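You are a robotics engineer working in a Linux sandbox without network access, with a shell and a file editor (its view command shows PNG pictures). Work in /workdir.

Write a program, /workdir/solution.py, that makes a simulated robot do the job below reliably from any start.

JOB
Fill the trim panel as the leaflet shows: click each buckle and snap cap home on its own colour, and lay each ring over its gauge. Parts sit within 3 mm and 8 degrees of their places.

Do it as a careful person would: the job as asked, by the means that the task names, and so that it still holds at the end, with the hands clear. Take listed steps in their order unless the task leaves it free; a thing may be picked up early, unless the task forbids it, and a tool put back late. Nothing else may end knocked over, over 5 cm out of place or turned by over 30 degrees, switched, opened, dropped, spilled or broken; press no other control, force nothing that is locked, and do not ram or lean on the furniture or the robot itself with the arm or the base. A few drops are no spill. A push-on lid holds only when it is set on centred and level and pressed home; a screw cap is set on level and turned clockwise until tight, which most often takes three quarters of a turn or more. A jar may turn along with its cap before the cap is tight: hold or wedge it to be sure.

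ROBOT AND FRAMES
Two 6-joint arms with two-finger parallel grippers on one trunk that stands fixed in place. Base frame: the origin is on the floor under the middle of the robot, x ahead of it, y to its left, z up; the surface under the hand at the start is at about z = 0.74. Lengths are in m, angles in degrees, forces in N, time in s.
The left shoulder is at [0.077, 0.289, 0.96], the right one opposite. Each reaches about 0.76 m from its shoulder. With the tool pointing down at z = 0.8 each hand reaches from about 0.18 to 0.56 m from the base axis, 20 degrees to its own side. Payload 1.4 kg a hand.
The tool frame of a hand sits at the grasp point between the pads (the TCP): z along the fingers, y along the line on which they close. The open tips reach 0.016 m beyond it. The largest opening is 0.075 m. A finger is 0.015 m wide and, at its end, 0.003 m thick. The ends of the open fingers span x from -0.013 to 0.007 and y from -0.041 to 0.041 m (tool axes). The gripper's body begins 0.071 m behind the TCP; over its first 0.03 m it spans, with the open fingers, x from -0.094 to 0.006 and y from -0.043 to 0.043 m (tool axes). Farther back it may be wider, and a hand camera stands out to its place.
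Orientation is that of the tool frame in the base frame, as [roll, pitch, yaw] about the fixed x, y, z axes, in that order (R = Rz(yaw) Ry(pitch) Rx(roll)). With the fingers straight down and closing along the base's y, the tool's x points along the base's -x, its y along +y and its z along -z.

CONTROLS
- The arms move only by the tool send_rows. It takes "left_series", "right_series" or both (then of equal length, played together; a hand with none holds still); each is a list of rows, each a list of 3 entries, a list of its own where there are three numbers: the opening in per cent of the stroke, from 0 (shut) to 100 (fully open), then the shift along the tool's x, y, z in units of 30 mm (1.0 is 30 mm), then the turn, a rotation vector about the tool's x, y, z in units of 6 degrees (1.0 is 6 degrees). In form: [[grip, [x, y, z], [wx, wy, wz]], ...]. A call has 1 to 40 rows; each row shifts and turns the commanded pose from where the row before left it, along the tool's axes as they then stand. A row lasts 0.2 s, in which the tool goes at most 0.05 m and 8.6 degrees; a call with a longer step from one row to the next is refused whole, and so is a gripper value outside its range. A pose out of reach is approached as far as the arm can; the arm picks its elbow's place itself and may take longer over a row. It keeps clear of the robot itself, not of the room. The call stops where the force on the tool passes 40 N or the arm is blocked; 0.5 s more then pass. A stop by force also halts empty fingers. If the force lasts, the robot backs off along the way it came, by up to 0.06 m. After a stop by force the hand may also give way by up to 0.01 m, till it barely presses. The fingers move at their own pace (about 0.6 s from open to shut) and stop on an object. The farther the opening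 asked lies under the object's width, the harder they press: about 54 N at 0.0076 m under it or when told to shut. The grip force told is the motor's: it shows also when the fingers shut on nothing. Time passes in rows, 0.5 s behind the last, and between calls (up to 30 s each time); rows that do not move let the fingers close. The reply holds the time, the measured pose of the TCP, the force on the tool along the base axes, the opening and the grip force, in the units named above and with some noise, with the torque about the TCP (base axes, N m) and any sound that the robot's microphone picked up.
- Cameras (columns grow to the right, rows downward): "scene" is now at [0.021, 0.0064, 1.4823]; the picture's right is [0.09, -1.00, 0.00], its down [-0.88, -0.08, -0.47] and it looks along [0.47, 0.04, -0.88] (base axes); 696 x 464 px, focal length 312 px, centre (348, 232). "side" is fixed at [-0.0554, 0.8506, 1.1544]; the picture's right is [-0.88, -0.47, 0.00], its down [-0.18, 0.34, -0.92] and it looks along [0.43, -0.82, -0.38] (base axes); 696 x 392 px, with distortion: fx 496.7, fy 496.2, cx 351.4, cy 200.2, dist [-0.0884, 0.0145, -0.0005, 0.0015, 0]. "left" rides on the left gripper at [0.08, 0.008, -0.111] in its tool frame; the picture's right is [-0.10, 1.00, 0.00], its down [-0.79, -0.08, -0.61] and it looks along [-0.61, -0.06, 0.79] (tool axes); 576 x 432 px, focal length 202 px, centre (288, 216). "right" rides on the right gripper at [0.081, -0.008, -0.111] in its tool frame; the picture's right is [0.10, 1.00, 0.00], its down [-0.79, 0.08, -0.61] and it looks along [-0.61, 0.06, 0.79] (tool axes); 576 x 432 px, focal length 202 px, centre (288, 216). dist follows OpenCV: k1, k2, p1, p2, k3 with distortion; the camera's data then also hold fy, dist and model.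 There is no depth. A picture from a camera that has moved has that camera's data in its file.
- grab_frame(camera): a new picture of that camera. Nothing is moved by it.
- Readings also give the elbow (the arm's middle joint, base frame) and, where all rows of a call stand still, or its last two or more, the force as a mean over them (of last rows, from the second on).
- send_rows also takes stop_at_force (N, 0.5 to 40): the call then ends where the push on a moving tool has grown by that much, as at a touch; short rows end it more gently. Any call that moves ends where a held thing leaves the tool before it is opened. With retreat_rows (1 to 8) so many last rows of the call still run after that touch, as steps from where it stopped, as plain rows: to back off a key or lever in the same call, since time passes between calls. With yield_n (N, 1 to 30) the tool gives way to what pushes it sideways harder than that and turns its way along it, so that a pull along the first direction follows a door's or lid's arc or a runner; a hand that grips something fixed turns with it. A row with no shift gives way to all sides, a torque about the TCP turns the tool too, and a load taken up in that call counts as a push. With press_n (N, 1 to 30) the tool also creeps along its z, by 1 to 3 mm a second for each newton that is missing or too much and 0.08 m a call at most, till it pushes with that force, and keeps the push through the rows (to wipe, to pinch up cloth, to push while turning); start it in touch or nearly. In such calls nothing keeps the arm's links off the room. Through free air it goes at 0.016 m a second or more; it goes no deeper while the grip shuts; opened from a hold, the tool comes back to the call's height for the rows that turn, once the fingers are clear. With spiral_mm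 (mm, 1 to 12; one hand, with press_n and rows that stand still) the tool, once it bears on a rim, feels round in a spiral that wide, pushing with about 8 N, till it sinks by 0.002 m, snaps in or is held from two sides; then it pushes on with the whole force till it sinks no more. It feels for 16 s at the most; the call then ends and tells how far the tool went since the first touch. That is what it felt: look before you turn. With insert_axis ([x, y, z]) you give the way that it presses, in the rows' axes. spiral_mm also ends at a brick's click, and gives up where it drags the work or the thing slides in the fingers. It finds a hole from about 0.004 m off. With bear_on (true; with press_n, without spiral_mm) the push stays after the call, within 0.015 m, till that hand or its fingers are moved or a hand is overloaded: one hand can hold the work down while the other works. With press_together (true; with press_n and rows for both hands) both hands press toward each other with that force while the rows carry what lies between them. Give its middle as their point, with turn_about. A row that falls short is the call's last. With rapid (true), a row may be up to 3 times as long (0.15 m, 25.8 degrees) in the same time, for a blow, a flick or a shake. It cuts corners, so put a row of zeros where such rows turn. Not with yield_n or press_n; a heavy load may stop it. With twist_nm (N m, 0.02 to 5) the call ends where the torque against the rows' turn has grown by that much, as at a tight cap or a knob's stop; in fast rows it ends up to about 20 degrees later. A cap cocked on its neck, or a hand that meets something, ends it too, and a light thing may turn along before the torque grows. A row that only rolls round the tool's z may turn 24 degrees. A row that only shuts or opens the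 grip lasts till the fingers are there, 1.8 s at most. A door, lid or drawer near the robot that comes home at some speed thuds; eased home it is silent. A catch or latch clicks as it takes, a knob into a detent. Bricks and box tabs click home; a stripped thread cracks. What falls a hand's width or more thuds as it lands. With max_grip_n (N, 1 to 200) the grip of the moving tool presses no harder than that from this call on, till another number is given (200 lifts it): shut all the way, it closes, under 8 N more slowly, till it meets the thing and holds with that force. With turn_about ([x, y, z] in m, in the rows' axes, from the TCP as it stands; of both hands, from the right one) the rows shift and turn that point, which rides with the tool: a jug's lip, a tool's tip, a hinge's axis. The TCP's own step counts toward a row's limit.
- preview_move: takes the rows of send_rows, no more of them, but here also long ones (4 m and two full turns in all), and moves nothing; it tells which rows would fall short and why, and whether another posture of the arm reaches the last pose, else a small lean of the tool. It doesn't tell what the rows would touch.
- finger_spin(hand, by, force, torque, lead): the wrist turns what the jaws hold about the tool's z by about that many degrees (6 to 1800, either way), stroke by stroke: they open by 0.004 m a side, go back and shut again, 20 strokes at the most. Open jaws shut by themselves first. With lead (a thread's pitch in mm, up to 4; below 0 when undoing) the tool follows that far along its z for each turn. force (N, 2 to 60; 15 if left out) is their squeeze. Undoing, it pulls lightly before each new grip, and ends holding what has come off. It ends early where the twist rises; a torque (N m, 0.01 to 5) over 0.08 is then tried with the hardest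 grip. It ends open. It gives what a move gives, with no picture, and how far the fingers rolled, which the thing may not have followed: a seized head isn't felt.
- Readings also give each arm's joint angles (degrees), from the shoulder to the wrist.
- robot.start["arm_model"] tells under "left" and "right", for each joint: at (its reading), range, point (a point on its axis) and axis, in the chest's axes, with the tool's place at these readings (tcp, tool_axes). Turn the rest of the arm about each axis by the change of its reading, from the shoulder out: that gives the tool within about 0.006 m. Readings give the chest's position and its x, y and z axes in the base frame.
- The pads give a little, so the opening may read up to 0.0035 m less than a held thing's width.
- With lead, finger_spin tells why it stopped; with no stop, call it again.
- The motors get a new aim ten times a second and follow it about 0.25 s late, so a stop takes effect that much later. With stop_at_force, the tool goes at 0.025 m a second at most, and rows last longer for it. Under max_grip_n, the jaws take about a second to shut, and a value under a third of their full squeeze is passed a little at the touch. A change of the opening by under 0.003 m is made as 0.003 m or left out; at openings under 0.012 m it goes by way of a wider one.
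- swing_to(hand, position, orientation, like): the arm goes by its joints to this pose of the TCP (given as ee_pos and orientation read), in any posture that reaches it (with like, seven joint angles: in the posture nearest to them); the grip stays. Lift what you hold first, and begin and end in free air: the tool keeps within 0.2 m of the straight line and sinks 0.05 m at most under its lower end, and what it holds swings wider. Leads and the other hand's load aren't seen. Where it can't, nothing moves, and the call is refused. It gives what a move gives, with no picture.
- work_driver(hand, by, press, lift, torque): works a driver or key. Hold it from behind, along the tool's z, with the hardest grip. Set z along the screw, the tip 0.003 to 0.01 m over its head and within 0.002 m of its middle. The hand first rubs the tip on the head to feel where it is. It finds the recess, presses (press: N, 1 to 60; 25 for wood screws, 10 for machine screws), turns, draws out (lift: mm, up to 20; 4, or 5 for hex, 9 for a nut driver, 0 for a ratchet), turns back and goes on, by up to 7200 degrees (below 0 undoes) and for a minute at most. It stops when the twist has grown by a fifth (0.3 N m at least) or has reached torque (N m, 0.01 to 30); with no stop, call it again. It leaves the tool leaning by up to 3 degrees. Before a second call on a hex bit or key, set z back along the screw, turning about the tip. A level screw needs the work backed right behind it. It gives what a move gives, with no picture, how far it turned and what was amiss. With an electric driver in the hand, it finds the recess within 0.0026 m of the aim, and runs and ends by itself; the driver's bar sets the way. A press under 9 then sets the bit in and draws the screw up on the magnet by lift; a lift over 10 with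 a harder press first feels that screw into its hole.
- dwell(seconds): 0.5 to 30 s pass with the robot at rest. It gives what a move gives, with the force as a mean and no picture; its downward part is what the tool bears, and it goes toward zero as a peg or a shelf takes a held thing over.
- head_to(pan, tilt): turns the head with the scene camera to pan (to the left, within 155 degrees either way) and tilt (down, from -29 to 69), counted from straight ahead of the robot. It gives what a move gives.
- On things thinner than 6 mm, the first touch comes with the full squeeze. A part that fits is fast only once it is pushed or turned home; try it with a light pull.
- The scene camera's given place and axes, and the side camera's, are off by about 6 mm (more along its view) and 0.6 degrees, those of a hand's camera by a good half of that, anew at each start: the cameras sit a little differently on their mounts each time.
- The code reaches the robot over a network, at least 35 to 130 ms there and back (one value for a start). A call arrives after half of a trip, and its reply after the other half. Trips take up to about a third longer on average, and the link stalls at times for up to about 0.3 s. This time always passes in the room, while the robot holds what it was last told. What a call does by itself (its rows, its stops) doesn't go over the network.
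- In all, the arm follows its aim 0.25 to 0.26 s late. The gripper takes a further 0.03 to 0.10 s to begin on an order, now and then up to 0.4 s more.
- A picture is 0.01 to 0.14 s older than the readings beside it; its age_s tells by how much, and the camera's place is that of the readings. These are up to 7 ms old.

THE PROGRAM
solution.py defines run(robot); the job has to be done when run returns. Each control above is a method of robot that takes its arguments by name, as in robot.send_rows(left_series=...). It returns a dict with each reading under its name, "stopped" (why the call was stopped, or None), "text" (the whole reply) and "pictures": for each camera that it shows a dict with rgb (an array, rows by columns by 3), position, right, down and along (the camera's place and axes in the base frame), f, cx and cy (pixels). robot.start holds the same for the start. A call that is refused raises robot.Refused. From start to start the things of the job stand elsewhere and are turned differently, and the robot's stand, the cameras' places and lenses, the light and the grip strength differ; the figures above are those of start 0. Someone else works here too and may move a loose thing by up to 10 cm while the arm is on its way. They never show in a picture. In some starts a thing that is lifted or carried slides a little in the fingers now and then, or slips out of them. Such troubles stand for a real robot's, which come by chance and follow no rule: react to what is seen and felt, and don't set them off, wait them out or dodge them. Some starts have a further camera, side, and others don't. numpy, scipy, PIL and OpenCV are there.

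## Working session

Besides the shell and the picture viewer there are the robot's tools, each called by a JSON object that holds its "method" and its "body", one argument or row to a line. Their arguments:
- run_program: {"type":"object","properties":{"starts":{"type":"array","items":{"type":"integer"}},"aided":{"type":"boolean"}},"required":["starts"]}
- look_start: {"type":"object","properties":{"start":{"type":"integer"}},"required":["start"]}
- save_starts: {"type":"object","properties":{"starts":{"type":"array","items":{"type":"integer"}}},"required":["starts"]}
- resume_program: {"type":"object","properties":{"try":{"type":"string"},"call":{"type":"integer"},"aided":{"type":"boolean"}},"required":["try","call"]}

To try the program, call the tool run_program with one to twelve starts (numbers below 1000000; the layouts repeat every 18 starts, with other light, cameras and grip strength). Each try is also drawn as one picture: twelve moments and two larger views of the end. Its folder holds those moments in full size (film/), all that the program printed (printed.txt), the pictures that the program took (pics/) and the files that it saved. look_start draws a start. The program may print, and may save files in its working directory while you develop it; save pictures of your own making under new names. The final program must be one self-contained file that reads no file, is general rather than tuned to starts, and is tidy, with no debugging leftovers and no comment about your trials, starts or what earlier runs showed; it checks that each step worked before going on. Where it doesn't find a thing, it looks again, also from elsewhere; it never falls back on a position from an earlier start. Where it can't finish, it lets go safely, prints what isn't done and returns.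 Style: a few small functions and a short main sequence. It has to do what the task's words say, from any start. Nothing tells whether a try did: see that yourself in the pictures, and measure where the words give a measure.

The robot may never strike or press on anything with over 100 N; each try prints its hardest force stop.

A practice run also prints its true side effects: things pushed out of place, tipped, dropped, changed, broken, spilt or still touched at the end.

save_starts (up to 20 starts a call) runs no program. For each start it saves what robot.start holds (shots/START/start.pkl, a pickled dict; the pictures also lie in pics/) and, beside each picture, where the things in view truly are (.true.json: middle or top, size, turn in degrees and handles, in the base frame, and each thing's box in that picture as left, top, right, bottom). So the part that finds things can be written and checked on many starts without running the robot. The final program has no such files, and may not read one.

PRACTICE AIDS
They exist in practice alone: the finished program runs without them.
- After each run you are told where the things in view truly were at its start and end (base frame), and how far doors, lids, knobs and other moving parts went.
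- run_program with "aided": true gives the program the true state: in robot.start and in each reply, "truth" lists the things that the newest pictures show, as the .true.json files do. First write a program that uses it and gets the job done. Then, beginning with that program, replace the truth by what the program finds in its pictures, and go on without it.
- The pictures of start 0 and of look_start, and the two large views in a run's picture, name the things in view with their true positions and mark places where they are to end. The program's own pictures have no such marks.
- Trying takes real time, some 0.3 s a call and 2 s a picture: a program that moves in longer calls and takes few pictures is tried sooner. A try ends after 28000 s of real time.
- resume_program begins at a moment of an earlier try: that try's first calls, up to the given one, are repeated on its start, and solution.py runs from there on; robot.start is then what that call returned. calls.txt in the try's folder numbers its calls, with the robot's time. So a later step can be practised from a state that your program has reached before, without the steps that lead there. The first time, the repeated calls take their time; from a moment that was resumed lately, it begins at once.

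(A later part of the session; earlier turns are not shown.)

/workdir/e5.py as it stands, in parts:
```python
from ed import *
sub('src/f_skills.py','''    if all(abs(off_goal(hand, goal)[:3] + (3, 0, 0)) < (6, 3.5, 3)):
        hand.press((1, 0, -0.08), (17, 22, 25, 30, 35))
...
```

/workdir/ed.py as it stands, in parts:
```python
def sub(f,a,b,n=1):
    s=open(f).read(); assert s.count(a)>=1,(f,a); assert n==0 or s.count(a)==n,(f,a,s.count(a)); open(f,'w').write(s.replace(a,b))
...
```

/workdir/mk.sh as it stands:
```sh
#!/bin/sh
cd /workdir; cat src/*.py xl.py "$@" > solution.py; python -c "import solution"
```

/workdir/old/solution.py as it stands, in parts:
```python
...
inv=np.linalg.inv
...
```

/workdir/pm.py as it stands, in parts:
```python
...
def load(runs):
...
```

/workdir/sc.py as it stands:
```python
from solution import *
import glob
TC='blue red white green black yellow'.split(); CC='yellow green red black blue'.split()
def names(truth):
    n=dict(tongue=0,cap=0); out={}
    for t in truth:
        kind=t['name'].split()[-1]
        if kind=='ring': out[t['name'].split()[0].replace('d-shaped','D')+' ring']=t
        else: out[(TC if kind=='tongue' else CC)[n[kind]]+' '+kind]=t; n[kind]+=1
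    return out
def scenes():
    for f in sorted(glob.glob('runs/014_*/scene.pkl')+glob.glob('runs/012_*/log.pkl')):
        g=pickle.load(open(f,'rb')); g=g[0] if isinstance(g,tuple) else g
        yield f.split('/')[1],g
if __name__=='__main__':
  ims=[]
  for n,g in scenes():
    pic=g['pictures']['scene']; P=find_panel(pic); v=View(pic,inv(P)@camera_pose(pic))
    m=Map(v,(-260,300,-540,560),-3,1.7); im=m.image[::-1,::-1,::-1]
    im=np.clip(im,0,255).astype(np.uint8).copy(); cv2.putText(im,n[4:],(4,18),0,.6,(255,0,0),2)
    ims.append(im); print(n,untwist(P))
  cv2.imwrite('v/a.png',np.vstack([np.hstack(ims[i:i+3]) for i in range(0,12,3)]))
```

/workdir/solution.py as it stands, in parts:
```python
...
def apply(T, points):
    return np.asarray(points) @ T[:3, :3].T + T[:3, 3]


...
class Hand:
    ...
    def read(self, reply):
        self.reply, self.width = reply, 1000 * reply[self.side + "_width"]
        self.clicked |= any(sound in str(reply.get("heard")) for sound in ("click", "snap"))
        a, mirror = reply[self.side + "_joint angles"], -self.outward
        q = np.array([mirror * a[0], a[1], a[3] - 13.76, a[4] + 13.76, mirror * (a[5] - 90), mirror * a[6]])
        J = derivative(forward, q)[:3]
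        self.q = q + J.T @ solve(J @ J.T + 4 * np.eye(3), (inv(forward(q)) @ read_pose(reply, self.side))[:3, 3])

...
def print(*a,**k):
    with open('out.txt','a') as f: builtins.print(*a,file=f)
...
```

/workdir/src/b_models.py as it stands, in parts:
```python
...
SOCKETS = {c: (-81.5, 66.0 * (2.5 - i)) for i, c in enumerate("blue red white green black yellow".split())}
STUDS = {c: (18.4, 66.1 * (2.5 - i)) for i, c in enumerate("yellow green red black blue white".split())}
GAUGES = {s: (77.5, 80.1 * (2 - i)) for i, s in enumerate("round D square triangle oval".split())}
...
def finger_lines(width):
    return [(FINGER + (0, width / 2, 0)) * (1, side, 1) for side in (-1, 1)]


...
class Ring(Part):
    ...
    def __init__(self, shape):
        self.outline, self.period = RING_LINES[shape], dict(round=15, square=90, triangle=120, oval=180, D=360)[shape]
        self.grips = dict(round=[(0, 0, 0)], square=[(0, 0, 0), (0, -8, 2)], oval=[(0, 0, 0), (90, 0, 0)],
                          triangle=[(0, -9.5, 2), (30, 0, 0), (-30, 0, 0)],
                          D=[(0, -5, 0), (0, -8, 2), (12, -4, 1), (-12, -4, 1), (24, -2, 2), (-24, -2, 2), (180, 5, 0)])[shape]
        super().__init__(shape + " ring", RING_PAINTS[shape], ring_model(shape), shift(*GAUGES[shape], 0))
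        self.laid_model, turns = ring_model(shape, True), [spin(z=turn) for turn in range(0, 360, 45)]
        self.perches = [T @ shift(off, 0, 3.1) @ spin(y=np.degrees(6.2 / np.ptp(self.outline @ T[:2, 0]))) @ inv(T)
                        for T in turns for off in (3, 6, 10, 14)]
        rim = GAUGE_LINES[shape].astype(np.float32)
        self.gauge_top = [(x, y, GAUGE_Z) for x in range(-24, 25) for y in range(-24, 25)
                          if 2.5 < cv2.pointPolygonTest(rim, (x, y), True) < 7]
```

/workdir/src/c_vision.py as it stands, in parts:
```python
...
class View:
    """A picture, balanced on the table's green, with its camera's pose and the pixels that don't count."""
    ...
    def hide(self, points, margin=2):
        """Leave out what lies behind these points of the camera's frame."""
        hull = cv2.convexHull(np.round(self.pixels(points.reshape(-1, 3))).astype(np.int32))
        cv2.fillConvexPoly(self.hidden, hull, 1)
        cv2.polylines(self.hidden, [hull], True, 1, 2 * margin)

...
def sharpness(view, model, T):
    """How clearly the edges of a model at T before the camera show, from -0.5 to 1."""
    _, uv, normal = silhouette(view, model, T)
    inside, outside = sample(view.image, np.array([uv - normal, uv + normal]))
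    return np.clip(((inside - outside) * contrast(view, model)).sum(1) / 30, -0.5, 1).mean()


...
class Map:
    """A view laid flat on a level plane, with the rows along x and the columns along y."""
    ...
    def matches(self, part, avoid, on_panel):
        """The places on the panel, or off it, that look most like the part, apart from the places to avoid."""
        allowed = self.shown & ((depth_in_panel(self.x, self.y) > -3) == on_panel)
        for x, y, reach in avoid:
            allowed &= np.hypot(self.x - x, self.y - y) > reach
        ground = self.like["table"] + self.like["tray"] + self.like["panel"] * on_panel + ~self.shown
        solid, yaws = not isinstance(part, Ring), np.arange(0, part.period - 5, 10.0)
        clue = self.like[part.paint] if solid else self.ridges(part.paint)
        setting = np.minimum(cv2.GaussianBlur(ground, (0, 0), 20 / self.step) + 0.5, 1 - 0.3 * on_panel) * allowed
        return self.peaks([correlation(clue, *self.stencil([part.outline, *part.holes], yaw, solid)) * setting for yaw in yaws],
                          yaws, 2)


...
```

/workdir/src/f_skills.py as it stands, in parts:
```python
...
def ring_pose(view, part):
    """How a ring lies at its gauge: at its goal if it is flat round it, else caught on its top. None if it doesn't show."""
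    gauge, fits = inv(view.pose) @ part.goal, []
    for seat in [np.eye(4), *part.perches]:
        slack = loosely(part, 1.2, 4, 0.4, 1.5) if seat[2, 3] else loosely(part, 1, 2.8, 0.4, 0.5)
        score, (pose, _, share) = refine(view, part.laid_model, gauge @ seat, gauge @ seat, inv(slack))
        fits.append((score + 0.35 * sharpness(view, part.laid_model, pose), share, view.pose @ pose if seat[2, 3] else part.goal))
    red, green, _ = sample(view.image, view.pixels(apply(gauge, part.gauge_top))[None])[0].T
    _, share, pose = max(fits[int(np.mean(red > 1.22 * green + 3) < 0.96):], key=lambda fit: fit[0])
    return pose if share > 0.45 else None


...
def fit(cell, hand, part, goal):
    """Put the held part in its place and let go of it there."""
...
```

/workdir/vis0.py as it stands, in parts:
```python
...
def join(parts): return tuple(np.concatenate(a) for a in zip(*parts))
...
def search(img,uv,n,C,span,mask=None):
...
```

```bash
cd /workdir; cat src/d_hand.py src/e_cell.py; cat xl.py
```

```text
# ---------------------------------------------------------------- moving

STIFFNESS = np.array([80, 80, 80, 12, 10, 10]) * 1000 * np.pi / 180
PARKED = np.array([62.0, 0, 105, 75, 0, 0])
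SHOULDER, WRIST_JOINTS = np.array([0, 1, 0, 0, 0, 0]), np.array([0, 0, 0, 1, 1, 1])
CARRY_Z, TOO_HARD = 38, 100
EXACT, NEARLY = doubt(0.1, 0.1, 0.1, 0.02, 0.02, 0.02), doubt(0.4, 0.4, 0.6, 0.8, 0.8, 0.4)


def weight_moments(q):
    """Roughly what the arm's weight asks of the shoulder, the elbow and the wrist, in N m."""
    upper, fore, _ = np.sin(np.radians(np.cumsum(q[1:4])))
    hand = apply(forward(q * (0, 1, 1, 1, 1, 1)), (-30, 0, -110))[0] - 20 - UPPER_ARM * upper - FOREARM * fore
    return np.cumsum([0.0088 * hand, 4.95 * fore, 8.0 * upper])[::-1]


def lead(q, way):
    """How far the command must run ahead of the joints to move them this way against their friction."""
    band = np.array([0.4, 0.1 + 0.15 * abs(weight_moments(q)[0]), 0.85, 0.55, 0.55, 0.5])
    return (0, -0.05, -0.3, 0, 0, 0) + band * np.sign(way) * (abs(way) > 0.05)


class Hand:
    """One arm. It learns from its camera how its true pose differs from the readings, and works in the panel's frame.
    The state holds the base's place (3), joint offsets (6), sag (3), the camera's mount (6), passing errors (6) and
    how far the thing that it reaches for lies from where it was expected (6). held is the pose of a part in the
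    fingers, taken its pose there when it was gripped, and slips are the shifts from that which were seen since."""

    def __init__(self, robot, side):
        self.robot, self.side, self.outward = robot, side, 1 if side == "left" else -1
        self.opening, self.play, self.clicked, self.adrift = 75, np.zeros(6), False, True
        self.held, self.taken, self.slips = None, None, []
        self.read(robot.start)
        self.aim, self.base = self.q.copy(), shift(*ARM_BASE[side])
        self.given_mount = inv(self.base @ read_pose(robot.start, side)) @ camera_pose(robot.start["pictures"][side])
        self.state = np.r_[np.zeros(9), 0.04, 0.17, 0.55, np.zeros(18)]
        self.cov = doubt(10, 10, 2, 1.5, 1, 1.2, 2.5, 2.5, 2.5, .05, .1, .4, 2.5, 2.5, 4, .35, .35, .35, *[0.1] * 12)

    def read(self, reply):
        self.reply, self.width = reply, 1000 * reply[self.side + "_width"]
        self.clicked |= any(sound in str(reply.get("heard")) for sound in ("click", "snap"))
        a, mirror = reply[self.side + "_joint angles"], -self.outward
        q = np.array([mirror * a[0], a[1], a[3] - 13.76, a[4] + 13.76, mirror * (a[5] - 90), mirror * a[6]])
        J = derivative(forward, q)[:3]
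        self.q = q + J.T @ solve(J @ J.T + 4 * np.eye(3), (inv(forward(q)) @ read_pose(reply, self.side))[:3, 3])

    def errors(self, q, state):
        return state[3:9] + state[18:24] + self.play + np.r_[0, state[9:12] * weight_moments(q), 0, 0]

    def pose(self, q=None, state=None):
        """Where the TCP truly is at the readings q."""
        q, state = self.q if q is None else q, self.state if state is None else state
        return shift(*state[:3]) @ self.base @ forward(q + self.errors(q, state))

    def mount(self, state=None):
        return self.given_mount @ twist((self.state if state is None else state)[12:18])

    def origin(self):
        return shift(*self.state[:3]) @ self.base

    def joints(self, T):
        """The readings at which the TCP truly is at T."""
        true = backward(inv(self.origin()) @ T)
        return true - self.errors(true - self.errors(true, self.state), self.state)

    def bearing(self, T):
        x, y = T[:2, 3] - self.origin()[:2, 3]
        return np.degrees(np.arctan2(y, x))

    def distance(self, T):
        return norm(T[..., :2, 3] - self.origin()[:2, 3], axis=-1)

    def strain(self, T):
        """How hard it is to hold the tool at these poses, with the elbow bent, the camera above the work and ahead of
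        the chest, and the gripper's body clear of the leaflet behind the panel."""
        q, camera, front = backward(inv(self.origin()) @ T), T @ self.given_mount[:, 3], T[..., 0, :] @ (-94, 0, -71, 1)
        ahead, elbow = camera @ inv(self.origin())[0], q[2] - self.state[5]
        beyond = np.max([16 - elbow, q[3] - 92, abs(q[4]) - 65, abs(q[5]) - 100, 21 - camera[..., 2], 143 - ahead], axis=0)
        near = [(55 - elbow) / 12, (28 - elbow) / 2, abs(q[4]) / 30, abs(q[5]) / 70, np.minimum(front - 125, 70) / 15,
                (165 - ahead) / 12]
        return (np.maximum(near, 0) ** 2).sum(0) + (beyond > 0) * (TOO_HARD + 3 * beyond)

    def poised(self, tips, tilt, turn=0, roll=0, way=(0, 0)):
        """The easiest pose of the tool that has the fingertips at this place and lets them go this way. It leans by
        about tilt if it can, is turned from the arm's bearing by turn, and rolled about the fingers by roll."""
        tilts = np.arange(-8, 61, 2)
        tools = np.array([tips @ facing(self.bearing(tips) + turn, t) @ spin(z=roll) @ inv(shift(*TIP)) for t in tilts])
        return tools[np.argmin(self.strain(tools) + self.strain(shift(*way) @ tools) + ((tilts - tilt) / 10) ** 2)]

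    def sweep(self, T):
        """How far the tool at T moves along the line of its fingers for each millimetre that the shoulder lowers it."""
        q = self.joints(T)
        step = (self.pose(q + SHOULDER) - self.pose(q))[:3, 3]
        return abs(step @ T[:3, 1] / step[2])

    def height(self, q=None):
        return apply(self.pose(q), TIP)[2]

    def raised(self, q, z):
        """These readings with the shoulder turned till the fingertips are at the height z."""
        for _ in range(3):
            q = q + SHOULDER * (z - self.height(q)) / (self.height(q + SHOULDER) - self.height(q))
        return q

    def send(self, aims, rest=1, **options):
        """Command these joint angles in turn."""
        poses = [forward(q) for q in [self.aim, *aims, *[aims[-1]] * rest]]
        rows, before = rows_along(poses, self.opening / 0.75), self.q
        for i in range(0, len(rows), 40):
            self.read(self.robot.send_rows(**{self.side + "_series": rows[i:i + 40]}, **options))
            if self.reply["stopped"]:
                break
        self.aim = self.q.copy() if self.reply["stopped"] else np.array(aims[-1])
        self.adrift |= bool(self.reply["stopped"])
        self.play = np.clip(self.play - (self.q - before) * (abs(self.q - before) > 0.08), -0.1, 0.1)
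        keep = np.r_[np.ones(18), np.full(6, np.exp(-norm(self.q - before) / 30)), np.ones(6)]
        self.state, self.cov = self.state * keep, self.cov * np.outer(keep, keep) + np.diag(1 - keep ** 2) * 0.1 ** 2
        return not self.reply["stopped"]

    def anchor(self):
        """Rows count from the last command, which a stop of either arm resets. Give the arm a known one again."""
        T = shift(*ARM_BASE[self.side]) @ forward(self.q)
        angles = np.degrees([np.arctan2(T[2, 1], T[2, 2]), -np.arcsin(T[2, 0]), np.arctan2(T[1, 0], T[0, 0])])
        with suppress(self.robot.Refused):
            reply = self.robot.swing_to(hand=self.side, position=(T[:3, 3] / 1000).tolist(), orientation=angles.tolist(),
                                        like=self.reply[self.side + "_joint angles"])
            self.aim, self.adrift = self.q, False
            self.read(reply)

    def follow(self, path, rest=1):
        return self.send([q + lead(q, q - before) for before, q in zip([self.q, *path], path)], rest)

    def go(self, q, pace=6.0):
        return self.follow(steps(self.q, q, pace))

    def lift(self, z):
        return self.height() > z - 5 or self.go(self.raised(self.q, z), 2)

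    def hover(self, T, z):
        """Up, across at a safe height, and down over the pose T till the fingertips are at the height z."""
        q, clear = self.joints(T), max(CARRY_Z, z + 12)
        if q[2] < 8 or self.strain(T) > 3 * TOO_HARD or not self.lift(CARRY_Z):
            return False
        if self.adrift:
            self.anchor()
        line = steps(self.q, self.raised(q, clear), 5)
        heights = np.linspace(self.height(), clear, len(line) + 1)[1:]
        return self.follow(list(map(self.raised, line, heights))) and self.go(self.raised(q, z), 2)

    def park(self):
        parked = PARKED * (self.outward, 1, 1, 1, 1, 1)
        if norm(self.q - parked) > 5:
            self.lift(CARRY_Z + 25)
            self.go(parked, 8)
        self.adrift = True

    def grip(self, opening):
        self.opening = min(opening, 75)
        return self.send([self.aim], 2)

    def holding(self):
        return self.held is not None and self.width > 10

    def landing(self, frame, goal):
        """The readings that bring this frame of the tool onto the goal by the shoulder and the wrist alone."""
        q, joints, ways = self.q.copy(), [1, 3, 4, 5], [0, 1, 2, 5]
        for _ in range(3):
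            J = derivative(lambda x: self.pose(x) @ frame, q)
            q[joints] += solve(J[np.ix_(ways, joints)], untwist(inv(self.pose(q) @ frame) @ goal)[ways])
        return q

    def relax(self):
        """Aim at where the joints are, so that their friction holds them there."""
        return self.send([self.q + lead(self.q, np.zeros(6))])

    def rise(self, z):
        """Up by the shoulder, against its friction, till the fingertips are at the height z or a little above."""
        for more in (1.0, 1.2, 1.4, 1.7):
            if self.height() < z:
                q, step = self.q + lead(self.q, np.zeros(6)), self.raised(self.q, z + 1.5) - self.q
                self.send([self.q + step + lead(self.q, step) * np.where(SHOULDER, more, 1)] * 3 + [q + step])

    def lower(self, z):
        """Down by the shoulder, slowly, till the fingertips are at the height z or rest on something."""
        rest = self.q + lead(self.q, np.zeros(6))
        for _ in range(7):
            q, before = self.q, self.height()
            if before < z + 0.6:
                break
            step = (self.raised(q, z + 0.3 * max(0, before - z - 3)) - q)[1]
            friction = lead(q, SHOULDER)[1]
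            aim = max(q[1] + step + friction, self.aim[1] + 0.15)
            free = self.send([np.where(SHOULDER, a, rest) for a in np.linspace(aim - step, aim, int(step / 0.4) + 2)[1:]])
            due = before - self.height(np.where(SHOULDER, self.q, q))
            if not free or aim - self.q[1] > friction + 0.6 or (due > 1.2 and before - self.height() < 0.3 * due):
                break

    def steer(self, frame, goal, tolerance, floor):
        """Turn the wrist so that the shoulder alone can lower the frame onto the goal, the fingertips staying above
        the height floor. The wrist's joints stick, so it is jogged by short pulses. Tells whether it was there already."""
        for count in range(9):
            way = (self.landing(frame, goal) - self.q) * WRIST_JOINTS
            way *= abs(way) * (0, 0, 0, 4.4, 3.1, 0.6) > tolerance
            if not way.any():
                break
            self.rise(floor + self.height() - self.height(self.q + way))
            rest = np.where(WRIST_JOINTS, self.q, self.aim) if count else self.q + lead(self.q, np.zeros(6))
            self.send([rest + np.sign(way) * (1.1 + 0.05 * count) + np.clip(2.6 * way, -3.3, 3.3), rest + way])
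        return count == 0

    def settle(self, frame, goal, tolerance, deeper=0):
        """Lower the frame onto the goal, or so much deeper to be sure of a touch, and keep it lined up."""
        for count in range(3):
            self.lower(self.height(self.landing(frame, goal)) - deeper)
            if count == 2 or self.steer(frame, goal, tolerance, self.height() - 1.2):
                break

    def give(self, q, force):
        """How far the soft joints give when the fingertips push with this force."""
        J = derivative(lambda x: self.pose(x) @ shift(*TIP), q)[:3]
        return np.degrees(J.T @ self.pose(q)[:3, :3].T @ force) / STIFFNESS

    def press(self, direction, forces):
        """Push with growing force till something clicks home. Tells whether it did."""
        for force in forces:
            if not self.clicked:
                self.send([self.q + self.give(self.q, force * np.array(direction))], 3)
        self.relax()
        return self.clicked

    def rub(self, push, force):
        """Push down lightly and circle with up to this force, so that a part drops where it fits."""
        turns = np.radians(np.arange(0, 1080, 72))
        sizes = force * np.r_[np.linspace(0.5, 1, len(turns) - 1), 0]
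        return self.send([self.q + self.give(self.q, (size * np.cos(a), size * np.sin(a), -push)) + lead(self.q, SHOULDER)
                          for a, size in zip(turns, sizes)])

    def slide(self, T, force, sway=0.0):
        """Move the tool straight to the pose T, pushing with this force and swaying to both sides with that one."""
        start = self.pose()
        path = [self.joints(between(start, T, share)) for share in np.linspace(0, 1, int(norm((T - start)[:3, 3]) / 3) + 2)]
        forces = force + np.outer(np.sin((np.arange(len(path)) + 0.5) * np.pi / 2), (0, sway, 0))
        return self.send([q + self.give(q, f) + lead(q, (path[-1] - path[0]) / 4) for q, f in zip(path, forces)])

    def look(self):
        picture = self.robot.grab_frame(camera=self.side)["pictures"][self.side]
        q = backward(inv(shift(*ARM_BASE[self.side])) @ camera_pose(picture) @ inv(self.given_mount))
        view = View(picture, self.pose(q) @ self.mount())
        view.q = q
        return view

    def cover(self, view):
        """Leave the gripper out of a view."""
        for line in finger_lines(self.width):
            view.hide(apply(inv(self.mount()), line), 3)
        view.hidden[280:, 130:460] = 1
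        return view

    def learn(self, view, model, placed, slack, enough):
        """Lay the model, expected at placed(state) before the camera but for the doubt slack, on the picture's edges.
        Gives the share of edges that agree, and corrects the state if that is enough."""
        J = derivative(placed, self.state)
        pose, told, share = align(view, model, placed(self.state), J @ self.cov @ J.T + slack)
        if share > enough:
            state = self.state
            for _ in range(3):
                J = derivative(placed, state)
                cov = J @ self.cov @ J.T + slack
                state = self.state + self.cov @ J.T @ solve(cov + 1e-6 * np.eye(6), untwist(
                    inv(placed(state)) @ pose) + J @ (state - self.state))
            gain = self.cov @ J.T @ solve(np.eye(6) + told @ cov, told)
            self.state, self.cov = state, self.cov - gain @ J @ self.cov
            view.pose = self.pose(view.q) @ self.mount()
        return share

    def sight_panel(self, view, enough):
        self.learn(view, PANEL, lambda state: inv(self.pose(view.q, state) @ self.mount(state)), EXACT, enough)

    def expect(self, slack):
        """Begin to follow a thing whose pose is known but for this doubt."""
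        self.state, self.cov = np.r_[self.state[:24], np.zeros(6)], block_diag(self.cov[:24, :24], slack)

    def sight(self, view, model, T, enough):
        """Where the thing that was expected at T lies by all views so far, or None if too little of it shows in this one."""
        share = self.learn(view, model, lambda state: inv(self.pose(view.q, state) @ self.mount(state)) @ T @ twist(state[24:]),
                           NEARLY, enough)
        return level(T @ twist(self.state[24:]), T[2, 3]) if share > enough else None


def steps(start, end, pace):
    count = int(max(abs((end - start) * (1.5, 1.5, 1, 0.7, 0.7, 0.7))) / pace) + 1
    return list(np.linspace(start, end, count + 1)[1:])



# ---------------------------------------------------------------- the work place

TABLE = (-228, 280, -640, 640)
HEAD_POSES = (0, 58), (12, 54), (-12, 62), (-20, 52), (20, 60)


class Cell:
    """The robot, the panel and the parts."""

    def __init__(self, robot):
        self.robot, self.hands = robot, [Hand(robot, "left"), Hand(robot, "right")]
        self.parts = [*map(Tongue, SOCKETS), *map(Cap, STUDS), *map(Ring, GAUGES)]
        self.panel = self.scene = None

    def park(self, but=None):
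        for hand in self.hands:
            if hand is not but:
                hand.park()

    def survey(self, number=0):
        """Look at the table with the head camera, the arms out of the way. Tells whether the panel showed."""
        self.park()
        for pan, tilt in np.roll(HEAD_POSES, -number, axis=0).tolist():
            self.robot.head_to(pan=pan, tilt=tilt)
            picture = self.robot.grab_frame(camera="scene")["pictures"]["scene"]
            panel = find_panel(picture)
            if panel is not None:
                self.panel, self.scene = panel, View(picture, inv(panel) @ camera_pose(picture))
                return True
        return False

    def calibrate(self, hand):
        """Look at the fingers and the panel from several sides, to learn where the hand truly is."""
        hand.base = inv(level(self.panel, 740 - TABLE_Z)) @ hand.base
        for x, y, z, turn, tilt in ((-60, 60, 115, 0, 15), (-100, 0, 60, 20, 8), (25, 130, 55, -20, 38), (-125, 140, 45, 10, 0)):
            hand.go(hand.joints(hand.poised(shift(x, y * hand.outward, z), tilt, turn * hand.outward)))
            view = hand.look()
            hand.learn(view, finger_model(hand.width), lambda state: inv(hand.mount(state)), EXACT, 0.55)
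            hand.sight_panel(hand.cover(view), 0.55)
        hand.park()

    def look(self, hand, part):
        """A view from the hand, placed by the panel where that shows. The parts in place are left out of it."""
        view = hand.cover(hand.look())
        for other in self.parts:
            if other.done and other is not part:
                view.hide(apply(inv(view.pose) @ other.goal, other.hull), 1)
        hidden = view.hidden.copy()
        view.hide(apply(inv(view.pose) @ (part.pose if hand.held is None else hand.pose() @ hand.held), part.hull), 4)
        hand.sight_panel(view, 0.3)
        view.hidden = hidden
        return view

    def candidates(self, view, part, region, step):
        """Poses at which the part may be in this view, with their scores, the likeliest first."""
        avoid = [(*other.goal[:2, 3], other.radius) for other in self.parts if other.done] + part.mirages
        avoid += [(x + dx, y, 20) for x, y in SOCKETS.values() for dx in (14, 36)] + [(x, y, 9) for x, y in STUDS.values()]
        found = [(score, shift(z=z) @ T) for z in part.levels
                 for score, T in Map(view, region, z + 0.6 * part.height, step).matches(part, avoid, z == 0)]
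        return sorted((f for f in found if f[0] > 0.15), key=lambda f: -f[0])

    def room(self, part, points):
        """How far these points of the table are from its edge and from all things but this part."""
        flat = Map(self.scene, TABLE, TABLE_Z, 3)
        own = np.hypot(flat.x - part.pose[0, 3], flat.y - part.pose[1, 3]) < part.radius + 12
        free = ((flat.like["table"] > 0.5) | own) & (depth_in_panel(flat.x, flat.y) < 0)
        room = 3 * cv2.distanceTransform(cv2.medianBlur(free.astype(np.uint8), 3), cv2.DIST_L2, 5)
        return sample(room, (points - TABLE[::2])[..., ::-1] / 3, cv2.INTER_LINEAR)

    def rests(self, part):
        """Poses across the table at which the part could be put down, and how cramped each is."""
        points = np.mgrid[-420:421:20, -197:100:6][::-1].transpose(1, 2, 0)
        spare = self.room(part, points) - part.radius
        cramped = (np.maximum(0, 26 - spare) / 5) ** 2 + 30 * (spare < 10) + abs(points[..., 0] + 160) / 100
        turns = [spin(z=turn) for turn in range(-90, min(91, part.period - 90), 15)]
        poses = [shift(*row[i], TABLE_Z) @ turn for row, i in zip(points, cramped.argmin(1)) for turn in turns]
        return np.array(poses), np.repeat(cramped.min(1), len(turns))


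# ---------------------------------------------------------------- planning

Move = namedtuple("Move", "cost hand grasp start end final")
RELAY_COST = 6


def holds(hand, part, places, room=None):
    """The strain of holding the part, by place, by turn that leaves it the same, and by grasp. On the table, the open
    fingers are to keep off the panel, and off other things if room tells how far those are."""
    tools, widths, awkward = map(np.array, zip(*part.grasps))
    tools = places[:, None, None] @ part.alike[:, None] @ tools
    corners = np.array([[(x, side * (w / 2 + 12), 10.5, 1) for x in (-10.5, 7) for side in (-1, 1)] for w in widths])
    points = (corners @ tools.swapaxes(-1, -2))[..., :2]
    blocked = np.clip(depth_in_panel(points[..., 0], points[..., 1]).max(-1) + 4, 0, 12) ** 2 / 2
    if room:
        blocked += np.maximum(0, 7 - room(part, points[0].reshape(len(part.alike), -1, 2)).reshape(*blocked.shape, 4)).max(-1) * 2
    return hand.strain(tools) + awkward + blocked * (places[:, None, None, 2, 3] < -4)


def plan(cell, part):
    """The easiest next move of the part: to its goal, or to a rest from which it can be brought there better."""
    rests, cramped = cell.rests(part)
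    ends, moves = np.array([part.goal, *rests]), []
    put = np.array([holds(hand, part, ends) for hand in cell.hands])
    put[:, 0] = np.maximum(put[:, 0], [holds(hand, part, (part.goal @ part.entry)[None])[0] for hand in cell.hands])
    put[:, 0] += [(max(0, np.degrees(np.arccos(-grasp.tool[2, 2])) - 34) / 4) ** 2 for grasp in part.grasps]
    least = put.min(2)
    onward = np.r_[0, (least[:, 1:] + least[:, :1]).min((0, 2)) + cramped + RELAY_COST]
    for i, hand in enumerate(cell.hands):
        take = holds(hand, part, part.pose[None], cell.room)[0]
        total = take.min(0) + least[i] + onward[:, None]
        end, k = np.unravel_index(total.argmin(), total.shape)
        too_far = take.min() > TOO_HARD / (1 + part.misses) and hand.distance(part.pose) > 600
        start = None if too_far else part.pose @ part.alike[take[:, k].argmin()]
        moves.append(Move(total.min(), hand, part.grasps[k], start, ends[end] @ part.alike[put[i, end, :, k].argmin()], end == 0))
    return min(moves, key=lambda move: move.cost)


import pickle,time,copy,os
np.set_printoptions(precision=1,suppress=True,linewidth=200)
LOG=[]; MOVES=[]; CELL=[None]
import builtins
def print(*a,**k):
    with open('out.txt','a') as f: builtins.print(*a,file=f)
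if not os.environ.get('XL_FILE') and os.getcwd()=='/workdir': print=builtins.print
def note(*a): print('   ',*[('%.2f'%x if isinstance(x,float) else x) for x in a])
_look=Hand.look; _send=Hand.send; _learn=Hand.learn
TC='blue red white green black yellow'.split(); CC='yellow green red black blue'.split()
def look(self,tag=None):
    pic={}
    grab=self.robot.grab_frame
    class R:
        def grab_frame(s,**k): r=grab(**k); pic.update(r['pictures'][k['camera']]); pic['truth']=r.get('truth'); return r
    robot=self.robot; self.robot=R(); v=_look(self); self.robot=robot
    LOG.append(dict(pic=pic,side=self.side,q=v.q,pose=v.pose,mount=self.mount(),width=self.width,tag=tag,state=self.state,cov=self.cov,base=self.base,given=self.given_mount,aim=self.aim,qr=self.q,held=self.held,play=self.play,fits=[],aligns=[],call=robot.n))
    v.log=LOG[-1]; return v
def send(self,aims,*a,**k):
    q0=self.q; r=_send(self,aims,*a,**k); MOVES.append(dict(side=self.side,aim=np.array(aims[-1]),q0=q0,q=self.q,n=len(aims),reply={k:v for k,v in self.reply.items() if k not in('pictures','truth')},pose=self.pose(),nlog=len(LOG),call=self.robot.n))
    if not r: note('STOPPED',self.robot.n,self.reply['stopped'][:110])
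    if 'out of reach' in self.reply['text']: note('SHORT',self.robot.n,[l for l in self.reply['text'].split('\n') if 'out of reach' in l][0][55:150])
    h=self.reply.get('heard')
    if h and 'snap' not in str(h): note('HEARD',h)
    return r
def learn(self,view,model,*a,**k):
    b=self.pose(); share=_learn(self,view,model,*a,**k); view.log['fits'].append((model is PANEL,None,share,untwist(inv(b)@self.pose()))); view.log['pose']=view.pose; view.log['state1']=self.state; return share
Hand.look=look; Hand.send=send; Hand.learn=learn
_align=align
def align(view,model,T,cov,*a,**k):
    r=_align(view,model,T,cov,*a,**k)
    if hasattr(view,'log') and model is not PANEL: view.log['aligns'].append((T,cov,r[0],r[2]))
    return r
def force(h): return np.array(h.reply.get(h.side+'_mean force',h.reply[h.side+'_wrist_force']))
class Counting:
    def __init__(s,robot): s.r=robot; s.start=robot.start; s.Refused=robot.Refused; s.n=0
    def __getattr__(s,k):
        f=getattr(s.r,k)
        def call(**a):
            s.n+=1
            try: return f(**a)
            except s.r.Refused as e: note('REFUSED',s.n,k,str(e)[:150]); raise
        return call
def checkpoint(cell,label,**more):
    r=cell.robot; sc=cell.scene
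    hands=[{**h.__dict__,'robot':None,'reply':{k:v for k,v in h.reply.items() if k!='pictures'}} for h in cell.hands]
    st=dict(panel=cell.panel,scene={**sc.__dict__,'image':sc.image.astype(np.float16)},hands=hands,parts=[dict(pose=p.pose,done=p.done,ajar=p.ajar,mirages=p.mirages) for p in cell.parts],more=more)
    pickle.dump(st,open('ck%04d.pkl'%r.n,'wb'))
def restore(robot,run,n):
    st=pickle.load(open('/workdir/runs/%s/ck%04d.pkl'%(run,n),'rb')); cell=Cell.__new__(Cell); cell.panel=st['panel']; cell.robot=robot; robot.n=n
    cell.scene=View.__new__(View); cell.scene.__dict__.update(st['scene']); cell.scene.image=cell.scene.image.astype(np.float32); cell.hands=[Hand.__new__(Hand) for _ in 'lr']
    for h,d in zip(cell.hands,st['hands']): h.__dict__.update(d); h.robot=robot
    cell.parts=[*map(Tongue, SOCKETS), *map(Cap, STUDS), *map(Ring, GAUGES)]
    for p,d in zip(cell.parts,st['parts']): p.__dict__.update(d)
    return cell
def shares(n0): return ' '.join('%d:%s/%s'%(i,'%d'%(100*LOG[i]['fits'][0][2]) if LOG[i]['fits'] else '',','.join('%d'%(100*a[3]) for a in LOG[i]['aligns'])) for i in range(n0,len(LOG)))
def flat(T): return np.r_[T[:3,3],heading(T)]
def tiltof(T): return np.degrees(np.arccos(-T[2,2]))
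def truth(cell,part,P):
    ts=[t for t in (LOG[-1]['pic']['truth'] or []) if part.name.split()[1][:3] in t['name']]
    if not ts: return ''
    t=min(ts,key=lambda x:norm(1000*np.array(x['centre'])[:2]-(cell.panel@P)[:2,3])); return 'T%s y%s t%s'%([round(1000*c) for c in t['centre']],t['yaw'],t['tilt'])
def wrap(name,after,before=None):
    f=globals()[name]
    def g(*a,**k):
        n0=len(LOG); b=before(*a) if before else None; r=f(*a,**k); after(r,n0,b,*a); return r
    globals()[name]=g
_cand=Cell.candidates; SCORES=[]
def cand(self,*a): r=_cand(self,*a); SCORES.append('/'.join('%d'%(100*s) for s,_ in r[:3])); return r
Cell.candidates=cand
def _b(cell,part): CELL[0]=cell; checkpoint(cell,part.name); print('==',part.name,'call',cell.robot.n)
def _b2(cell,part):
    if part.ajar: _b(cell,part); note('AJAR')
wrap('locate',lambda r,n0,b,cell,part: note('locate',r,flat(part.pose) if part.pose is not None else None,shares(n0),*SCORES[-2:]),_b)
wrap('plan',lambda m,n0,b,cell,part: note('plan',m.hand.side,'cost %.0f tilt %.0f'%(m.cost,tiltof(m.grasp.tool)),'DRAG' if m.start is None else 'final' if m.final else flat(m.end)),_b2)
wrap('pick',lambda r,n0,b,cell,hand,part,grasp: note('pick',r,'w %.1f/%.1f'%(hand.width,grasp.width),untwist(grasp.tool@hand.held) if r else '',shares(n0)))
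wrap('line_up',lambda r,n0,b,cell,hand,part,goal,tol: note('lined',r,'w %.1f'%hand.width,'slip',untwist(inv(hand.taken)@hand.held),'q2 %.0f'%hand.q[2],'aim',untwist(inv(goal)@hand.pose(hand.raised(hand.q,hand.height(hand.landing(hand.held,goal))))@hand.held),shares(n0),truth(cell,part,goal)),lambda cell,hand,*a:hand.held)
GOAL=[None]
_fit=fit
def fit(cell,hand,part,goal):
    GOAL[0]=goal; _fit(cell,hand,part,goal); GOAL[0]=None
def offs(h): return (off_goal(h,GOAL[0]),'tip %.1f'%h.height()) if GOAL[0] is not None and h.held is not None else ()
def mwrap(name):
    f=getattr(Hand,name)
    def g(h,*a):
        r=f(h,*a)
        if offs(h): note(name,*offs(h))
        return r
    setattr(Hand,name,g)
for _n in ('lower','slide','rub'): mwrap(_n)
wrap('ring_pose',lambda r,n0,b,view,part: (LOG[-1].update(tag=('home',part.name)),note('home',r is part.goal,None if r is None else untwist(inv(part.goal)@r),len(LOG)-1,truth(CELL[0],part,part.goal))))
wrap('nudge',lambda r,n0,b,cell,hand,part: note('nudged',*[apply(m['pose'],TIP)-part.goal[:3,3] for m in MOVES[-4:-2]]))
wrap('drag',lambda r,n0,b,cell,hand,part: note('dragged from',flat(part.pose),shares(n0),*[apply(m['pose'],TIP) for m in MOVES[-3:-1]]))
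wrap('put_down',lambda r,n0,b,cell,hand,part,*a: note('put',flat(hand.pose())))
_press=Hand.press
def press(self,*a):
    n=self.robot.n; r=_press(self,*a); note('press',r,self.robot.n-n,*offs(self)); return r
Hand.press=press
_run=run
def logged(f,robot):
    robot=Counting(robot)
    try: f(robot)
    finally: pickle.dump((None,LOG,MOVES),open('log.pkl','wb'))
def run(robot):
    logged(_run,robot); builtins.print(open('out.txt').read().split('\n')[-2])
def restore_call(robot,run,n):
    cks=sorted(int(f[2:6]) for f in os.listdir('/workdir/runs/'+run) if f.startswith('ck')); cell=restore(robot,run,max(c for c in cks if c<=n)); robot.n=n
    _,L,M=pickle.load(open('/workdir/runs/%s/log.pkl'%run,'rb'))
    for h in cell.hands:
        ms=[m for m in M if m['call']<=n and m['side']==h.side]; ls=[l for l in L if l['call']<=n and l['side']==h.side]
        l=ls[-1]; h.state,h.cov,h.play,h.aim=l['state'],l['cov'],l['play'],ms[-1]['aim']; h.read(ms[-1]['reply'])
        if l['held'] is not None and h.width<60 and l is [x for x in L if x['call']<=n][-1]: h.held=h.taken=l['mount']@l['aligns'][-1][2]; h.slips=[np.zeros(6)]; h.opening=0; h.adrift=False
    return cell
```

```bash
cd /workdir; python bl.py 051_start124 "black cap" | cut -c1-220 | head -120; cat bl.py vp.py
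```

```text
black cap call 666
locate True [-171.5 -1. -8. -0. ] 105:89/100,25,80,63,100 79/57/38 80/45/29
plan left cost 2 tilt 28 final
pick True w 18.4/19.5 [0.6 0. 1.4 0. -0.2 0. ] 106:87/89 107:90/92 108:92/85
DROPPED at [29.7 -37.7 82.8]
lined False w 0.0 slip [0. 0. 0. 0. -0. 0.] q2 52 aim [1.4 -0.1 0. -0.1 -0.4 0.6] T[563, 133, 756] y-178.0 t0
put [29.6 -38.4 82.8 150.2]
black cap call 690
locate True [-3.2 -416.4 -8. -0. ] 109:91/63,64,50,63 57/54/38 53/51/26
plan right cost 20 tilt 40 final
pick False w 34.8/19.5 110:39/35
black cap call 701
locate True [44.9 -329.7 -8. 0. ] 111:74/62,77,81,60,72 55/55/34 54/52/17
plan right cost 21 tilt 40 final
pick True w 21.2/19.5 [-1.7 0. 0.1 0. 0.2 0. ] 112:56/64 113:61/42 114:60/28
lined True w 21.2 slip [0.4 -0.6 -0.2 -0.1 1.7 0. ] q2 37 aim [-2.9 -1.1 0. 0.5 2.1 -0.2] 115:43/63 116:46/63 117:47/63 118:50/54 119:49/68 120:49/45 T[552, 53, 756] y-85.0 t1
lower [-0.8 -1.1 9.6 0.6 1.6 -0.2] tip 16.7
rub [-0.8 -1.5 9.3 0.6 1.6 -0.3] tip 16.4
lined True w 21.2 slip [1.4 -0.7 -0.2 -0.1 3.7 0. ] q2 38 aim [-0.2 -0.1 -0. 0.6 3.6 -0.3] 121:41/75 122:44/59 123:46/50 124:47/50 125:48/68 126:44/63 T[553, 53, 756] y-86.0 t1
lower [1.7 0.1 10.4 0.7 3. -0.3] tip 17.5
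rub [1.6 0.7 9.3 0.7 3.2 -0.3] tip 16.4
lined True w 21.2 slip [1.3 -0.7 -0.2 -0.1 3.7 0. ] q2 38 aim [-1.4 1. -0. 0.3 3.5 -0.2] 127:41/50 128:46/54 129:49/45 130:45/59 131:46/63 132:48/54 T[554, 53, 756] y-87.0 t1
lower [0.3 1.4 9. 0.4 3. -0.2] tip 16.1
rub [-0. 1.2 7.9 0.4 3.2 -0.2] tip 15.0
put [-146.7 -14. 50.8 -134.5]
black cap call 940
locate False [-228. -640. -8. 0.] 133:0/0,42 54/51/38 44/32
black cap call 948
locate True [-147.5 -177.7 -8. -0. ] 134:60/60,75,64,39,75 48/46/40 55/46/45
plan left cost 13 tilt 28 final
pick False w 35.2/19.5 135:82/50 136:72/50
black cap call 969
locate True [-99.7 -129.7 0. 0. ] 137:67/56,57,77,38,66 48/42/37 55/54/36
plan left cost 2 tilt 28 final
pick False w 35.2/19.5 138:77/80 139:62/57 140:60/85
black cap call 1655
locate True [-127.2 660.5 -8. 0. ] 224:0/60,28,60 62/53/37 48/37
plan left cost 2 tilt 34 final
pick False w 35.6/19.5 225:0/32
black cap call 1666
locate False [-228. 638. -8. 0.] 226:0/35,32 52/52/37 35/34
import sys
# bl.py RUN name [first last]
t=open('runs/%s/out.txt'%sys.argv[1]).read().split('== ')[1:]
b=[x for x in t if x.startswith(sys.argv[2])]; s=slice(*map(int,sys.argv[3:])) if len(sys.argv)>3 else slice(None)
for x in b[s]: print('\n'.join(' '.join(l.split())[:210].replace('[ ','[') for l in x.rstrip().split('\n')))
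from solution import *
import sys
# vp.py RUN "[idx]" part-index [zoom]  : crop round last align (or whole picture if zoom=0)
_,L,M=pickle.load(open('runs/%s/log.pkl'%sys.argv[1],'rb')); parts=[*map(Tongue, SOCKETS), *map(Cap, STUDS), *map(Ring, GAUGES)]
ims=[]; Z=int(sys.argv[3]) if len(sys.argv)>3 else 0
for it in eval(sys.argv[2]):
    i,p,k=(list(it)+[-1])[:3] if isinstance(it,tuple) else (it,None,-1)
    l=L[i]; im=l['pic']['rgb'][...,::-1].copy(); v=View(l['pic'],l['pose'])
    if Z and l['aligns']:
        T=l['aligns'][k][2]; c=v.pixels(T[:3,3]); h=int(180/Z); c=np.clip(c,h,np.array([576,432])-h).astype(int)
        a=cv2.resize(im[c[1]-h:c[1]+h,c[0]-h:c[0]+h],(360,360),interpolation=cv2.INTER_CUBIC); b=a.copy()
        if p is not None:
            for u in silhouette(v,parts[p].model,T)[1]: cv2.circle(b,tuple(np.round((u-c+h+.5)*180/h-.5).astype(int)),1,(255,0,255),-1)
        im=np.vstack([a,b])
    cv2.putText(im,str(i),(4,18),0,.6,(255,255,0),2); ims.append(im)
n=min(5 if Z else 3,len(ims)); ims+=[ims[0]*0]*(-len(ims)%n); cv2.imwrite('v/a.png',np.vstack([np.hstack(ims[i:i+n]) for i in range(0,len(ims),n)]))
```

```bash
cd /workdir; ./mk.sh; python vp.py 051_start124 "[109,110,111,112,113,114]" 0
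```

```text
(no output)
```

View /workdir/v/a.png

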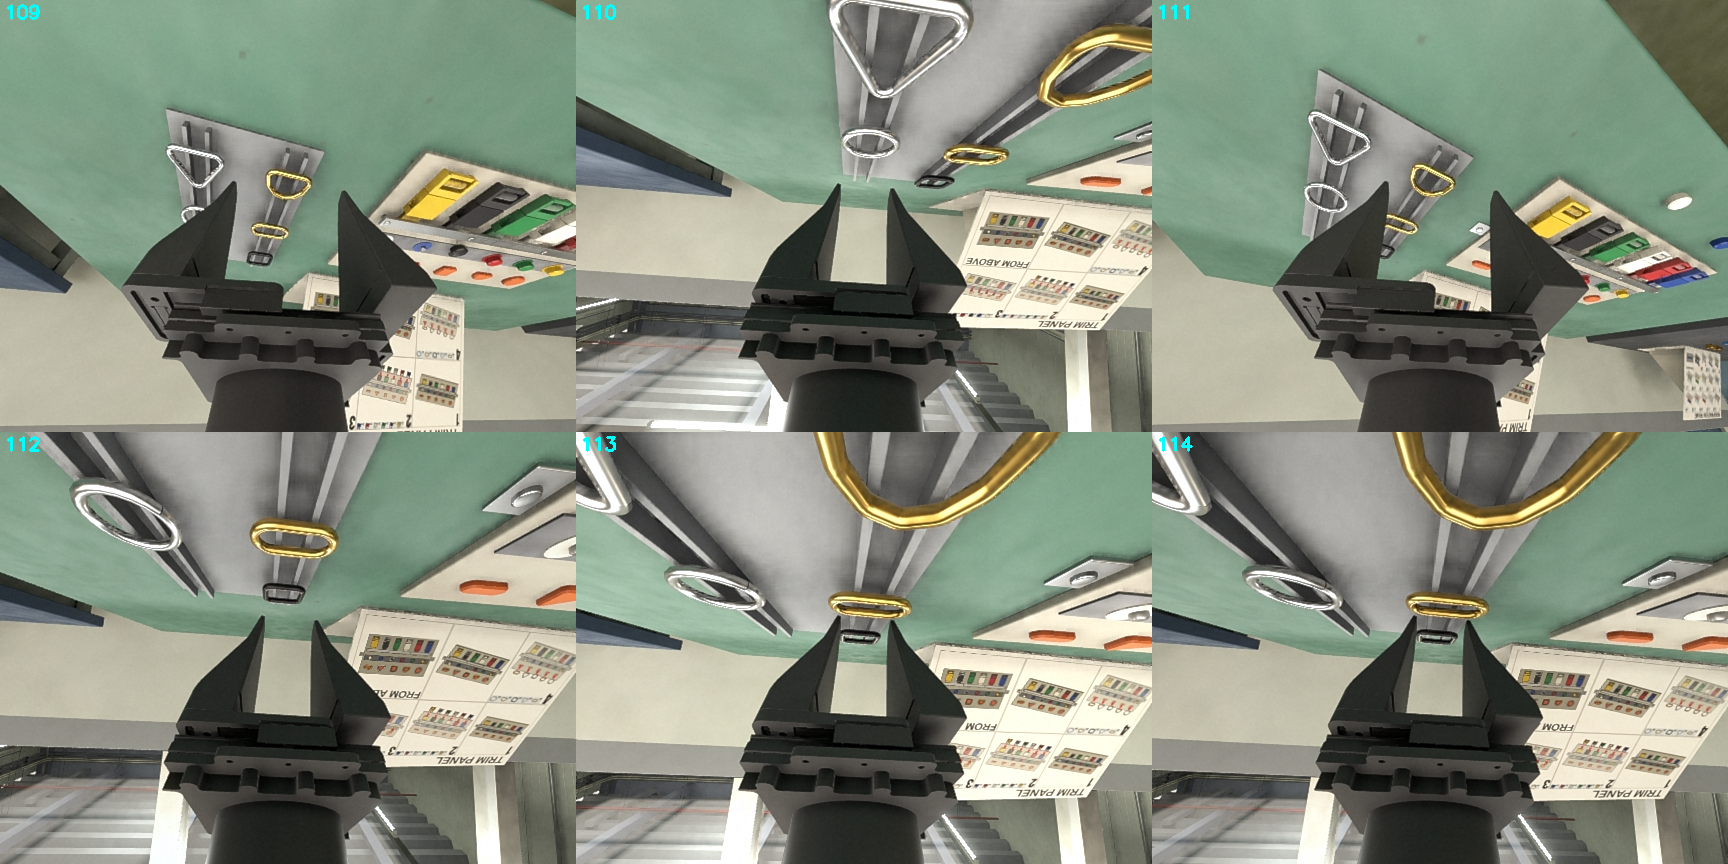

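```bash
cd /workdir; cat sc3.py; ls shots | wc -l; cat ed.py; ls -t *.py | head -20
```

```text
from sc import *
rows=[]
for n,g in list(scenes())[1:8:3]:
    pic=g['pictures']['scene']; P,sh=find_panel(pic); v=View(pic,inv(P)@camera_pose(pic))
    m=Map(v,(-220,200,220,460),6,1.5); r=Map(v,(-220,200,-470,-230),14,1.5)
    g8=lambda a:cv2.cvtColor(np.clip(a*255,0,255).astype(np.uint8),cv2.COLOR_GRAY2BGR)
    c8=lambda a:np.clip(a,0,255).astype(np.uint8)[...,::-1]
    rows.append(np.hstack([i[::-1,::-1] for i in [c8(m.image)]+[g8(m.like[c]) for c in('red','white','green','yellow','black')]+[c8(r.image)]+[g8(r.ridges(p)/2+.5) for p in('silver','gold','black')]]))
cv2.imwrite('v/a.png',np.vstack(rows))
18
def sub(f,a,b,n=1):
    s=open(f).read(); assert s.count(a)>=1,(f,a); assert n==0 or s.count(a)==n,(f,a,s.count(a)); open(f,'w').write(s.replace(a,b))
def between(f,a,b,new):
    s=open(f).read(); i=s.index(a); j=s.index(b,i); open(f,'w').write(s[:i]+new+s[j:])
solution.py
tm.py
he8.py
he7.py
hs3.py
rg.py
dr.py
x19.py
sl.py
e5.py
x18a.py
x18.py
xl.py
dg.py
dg2.py
x17a.py
x17.py
x16.py
ps.py
pf.py
```

```bash
cd /workdir; cat > e6.py <<'EOF'
from ed import *
sub('src/b_models.py','D=[(0, -5, 0), (0, -8, 2), (12, -4, 1), (-12, -4, 1), (24, -2, 2), (-24, -2, 2), (180, 5, 0)])[shape]','D=[(0, -7.5, 0), (12, -6.3, 1), (-12, -6.3, 1), (24, -4, 2), (-24, -4, 2), (180, 7.5, 0)])[shape]')
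sub('src/f_skills.py','''        fits.append((score + 0.35 * sharpness(view, part.laid_model, pose), share, view.pose @ pose if seat[2, 3] else part.goal))
''','''        sharp = sharpness(view, part.laid_model, pose)
        fits.append((score + 0.35 * sharp, share + sharp / 2, view.pose @ pose if seat[2, 3] else part.goal))
''')
sub('src/f_skills.py','''    _, share, pose = max(fits[int(np.mean(red > 1.22 * green + 3) < 0.96):], key=lambda fit: fit[0])
    return pose if share > 0.45 else None''','''    _, likeness, pose = max(fits[int(np.mean(red > 1.22 * green + 3) < 0.96):], key=lambda fit: fit[0])
    return pose if likeness > 0.82 else None''')
sub('src/c_vision.py','''        solid, yaws = not isinstance(part, Ring), np.arange(0, part.period - 5, 10.0)
''','''        solid, yaws = not isinstance(part, Ring), np.arange(0, part.period - 5, 10.0)
        if solid and not on_panel:
            allowed &= cv2.blur(self.like["table"] + ~self.shown, (int(2 * (part.radius + 12) / self.step),) * 2) > 0.3
''')
sub('src/c_vision.py','''        """The places on the panel, or off it, that look most like the part, apart from the places to avoid."""''','''        """The places on the panel, or off it, that look most like the part, apart from the places to avoid.
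        Only rings lie on the tray: off the panel, any other part has the table round it."""''')
EOF
python e6.py; ./mk.sh; cat > g1.py <<'EOF'
from solution import *
import sys,glob
# table share round the true first candidates, in hand views of locate (run 048) and head views
parts=[*map(Tongue, SOCKETS), *map(Cap, STUDS), *map(Ring, GAUGES)]
import re
for run in sorted(glob.glob('runs/048_start*'))+['runs/051_start124']:
    _,L,M=pickle.load(open(run+'/log.pkl','rb'))
    t=open(run+'/out.txt').read().split('== ')[1:]
    out=[]
    for b in t:
        name=' '.join(b.split()[:2]); p=[x for x in parts if x.name==name][0]
        if isinstance(p,Ring): continue
        m=re.search(r'locate True \[(.*?)\] (\d+):',b)
        if not m: continue
        x,y,z,_=map(float,m.group(1).split()); l=L[int(m.group(2))]
        if z>-4: continue
        v=View(l['pic'],l['pose']); v.hidden[280:,130:460]=1
        for line in finger_lines(l['width']): v.hide(apply(inv(l['mount']),line),3)
        ck=pickle.load(open(run+'/ck%04d.pkl'%int(b.split()[3]),'rb')); sc=View.__new__(View); sc.__dict__.update(ck['scene']); sc.image=sc.image.astype(np.float32)
        r=[]
        for vv,step in((v,1.5),(sc,2)):
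            f=Map(vv,(x-90,x+90,y-90,y+90),z+.6*p.height,step); a=cv2.blur(f.like['table']+~f.shown,(int(2*(p.radius+12)/step),)*2); r.append(a[len(a)//2,len(a)//2])
        out.append((min(r),name,r))
    out.sort(); print(run,[(n,np.round(100*np.array(r)).astype(int).tolist()) for _,n,r in out[:4]])
EOF
python g1.py
```

```text
runs/048_start102 [('red cap', [67, 60]), ('yellow cap', [76, 67]), ('yellow buckle', [73, 70]), ('red buckle', [78, 70])]
runs/048_start103 [('red cap', [53, 58]), ('red cap', [53, 54]), ('red cap', [53, 54]), ('red cap', [54, 58])]
runs/048_start104 [('white cap', [61, 65]), ('red cap', [69, 64]), ('yellow cap', [69, 65]), ('blue cap', [66, 72])]
runs/048_start105 [('red cap', [70, 61]), ('blue cap', [65, 73]), ('yellow cap', [69, 65]), ('blue cap', [65, 75])]
runs/048_start106 [('red cap', [64, 59]), ('yellow cap', [68, 65]), ('yellow buckle', [71, 68]), ('red buckle', [74, 69])]
runs/048_start107 [('red cap', [75, 65]), ('yellow cap', [71, 68]), ('yellow buckle', [69, 69]), ('red buckle', [71, 71])]
runs/048_start109 [('blue cap', [43, 57]), ('black cap', [53, 51]), ('red cap', [69, 59]), ('blue cap', [62, 72])]
runs/048_start110 [('red cap', [75, 64]), ('yellow cap', [76, 66]), ('red buckle', [76, 69]), ('yellow buckle', [74, 70])]
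runs/048_start114 [('red cap', [67, 62]), ('red buckle', [67, 63]), ('yellow cap', [69, 65]), ('yellow buckle', [68, 70])]
runs/048_start116 [('red cap', [68, 63]), ('yellow cap', [70, 64]), ('red buckle', [73, 71]), ('yellow buckle', [71, 71])]
runs/048_start117 [('white cap', [55, 60]), ('white cap', [60, 73]), ('white cap', [60, 72]), ('white cap', [61, 66])]
runs/048_start119 [('black cap', [39, 85]), ('blue cap', [44, 75]), ('white cap', [55, 54]), ('red cap', [74, 62])]
runs/051_start124 [('black cap', [35, 1]), ('black cap', [30, 4]), ('black cap', [6, 35]), ('black cap', [59, 22])]
```

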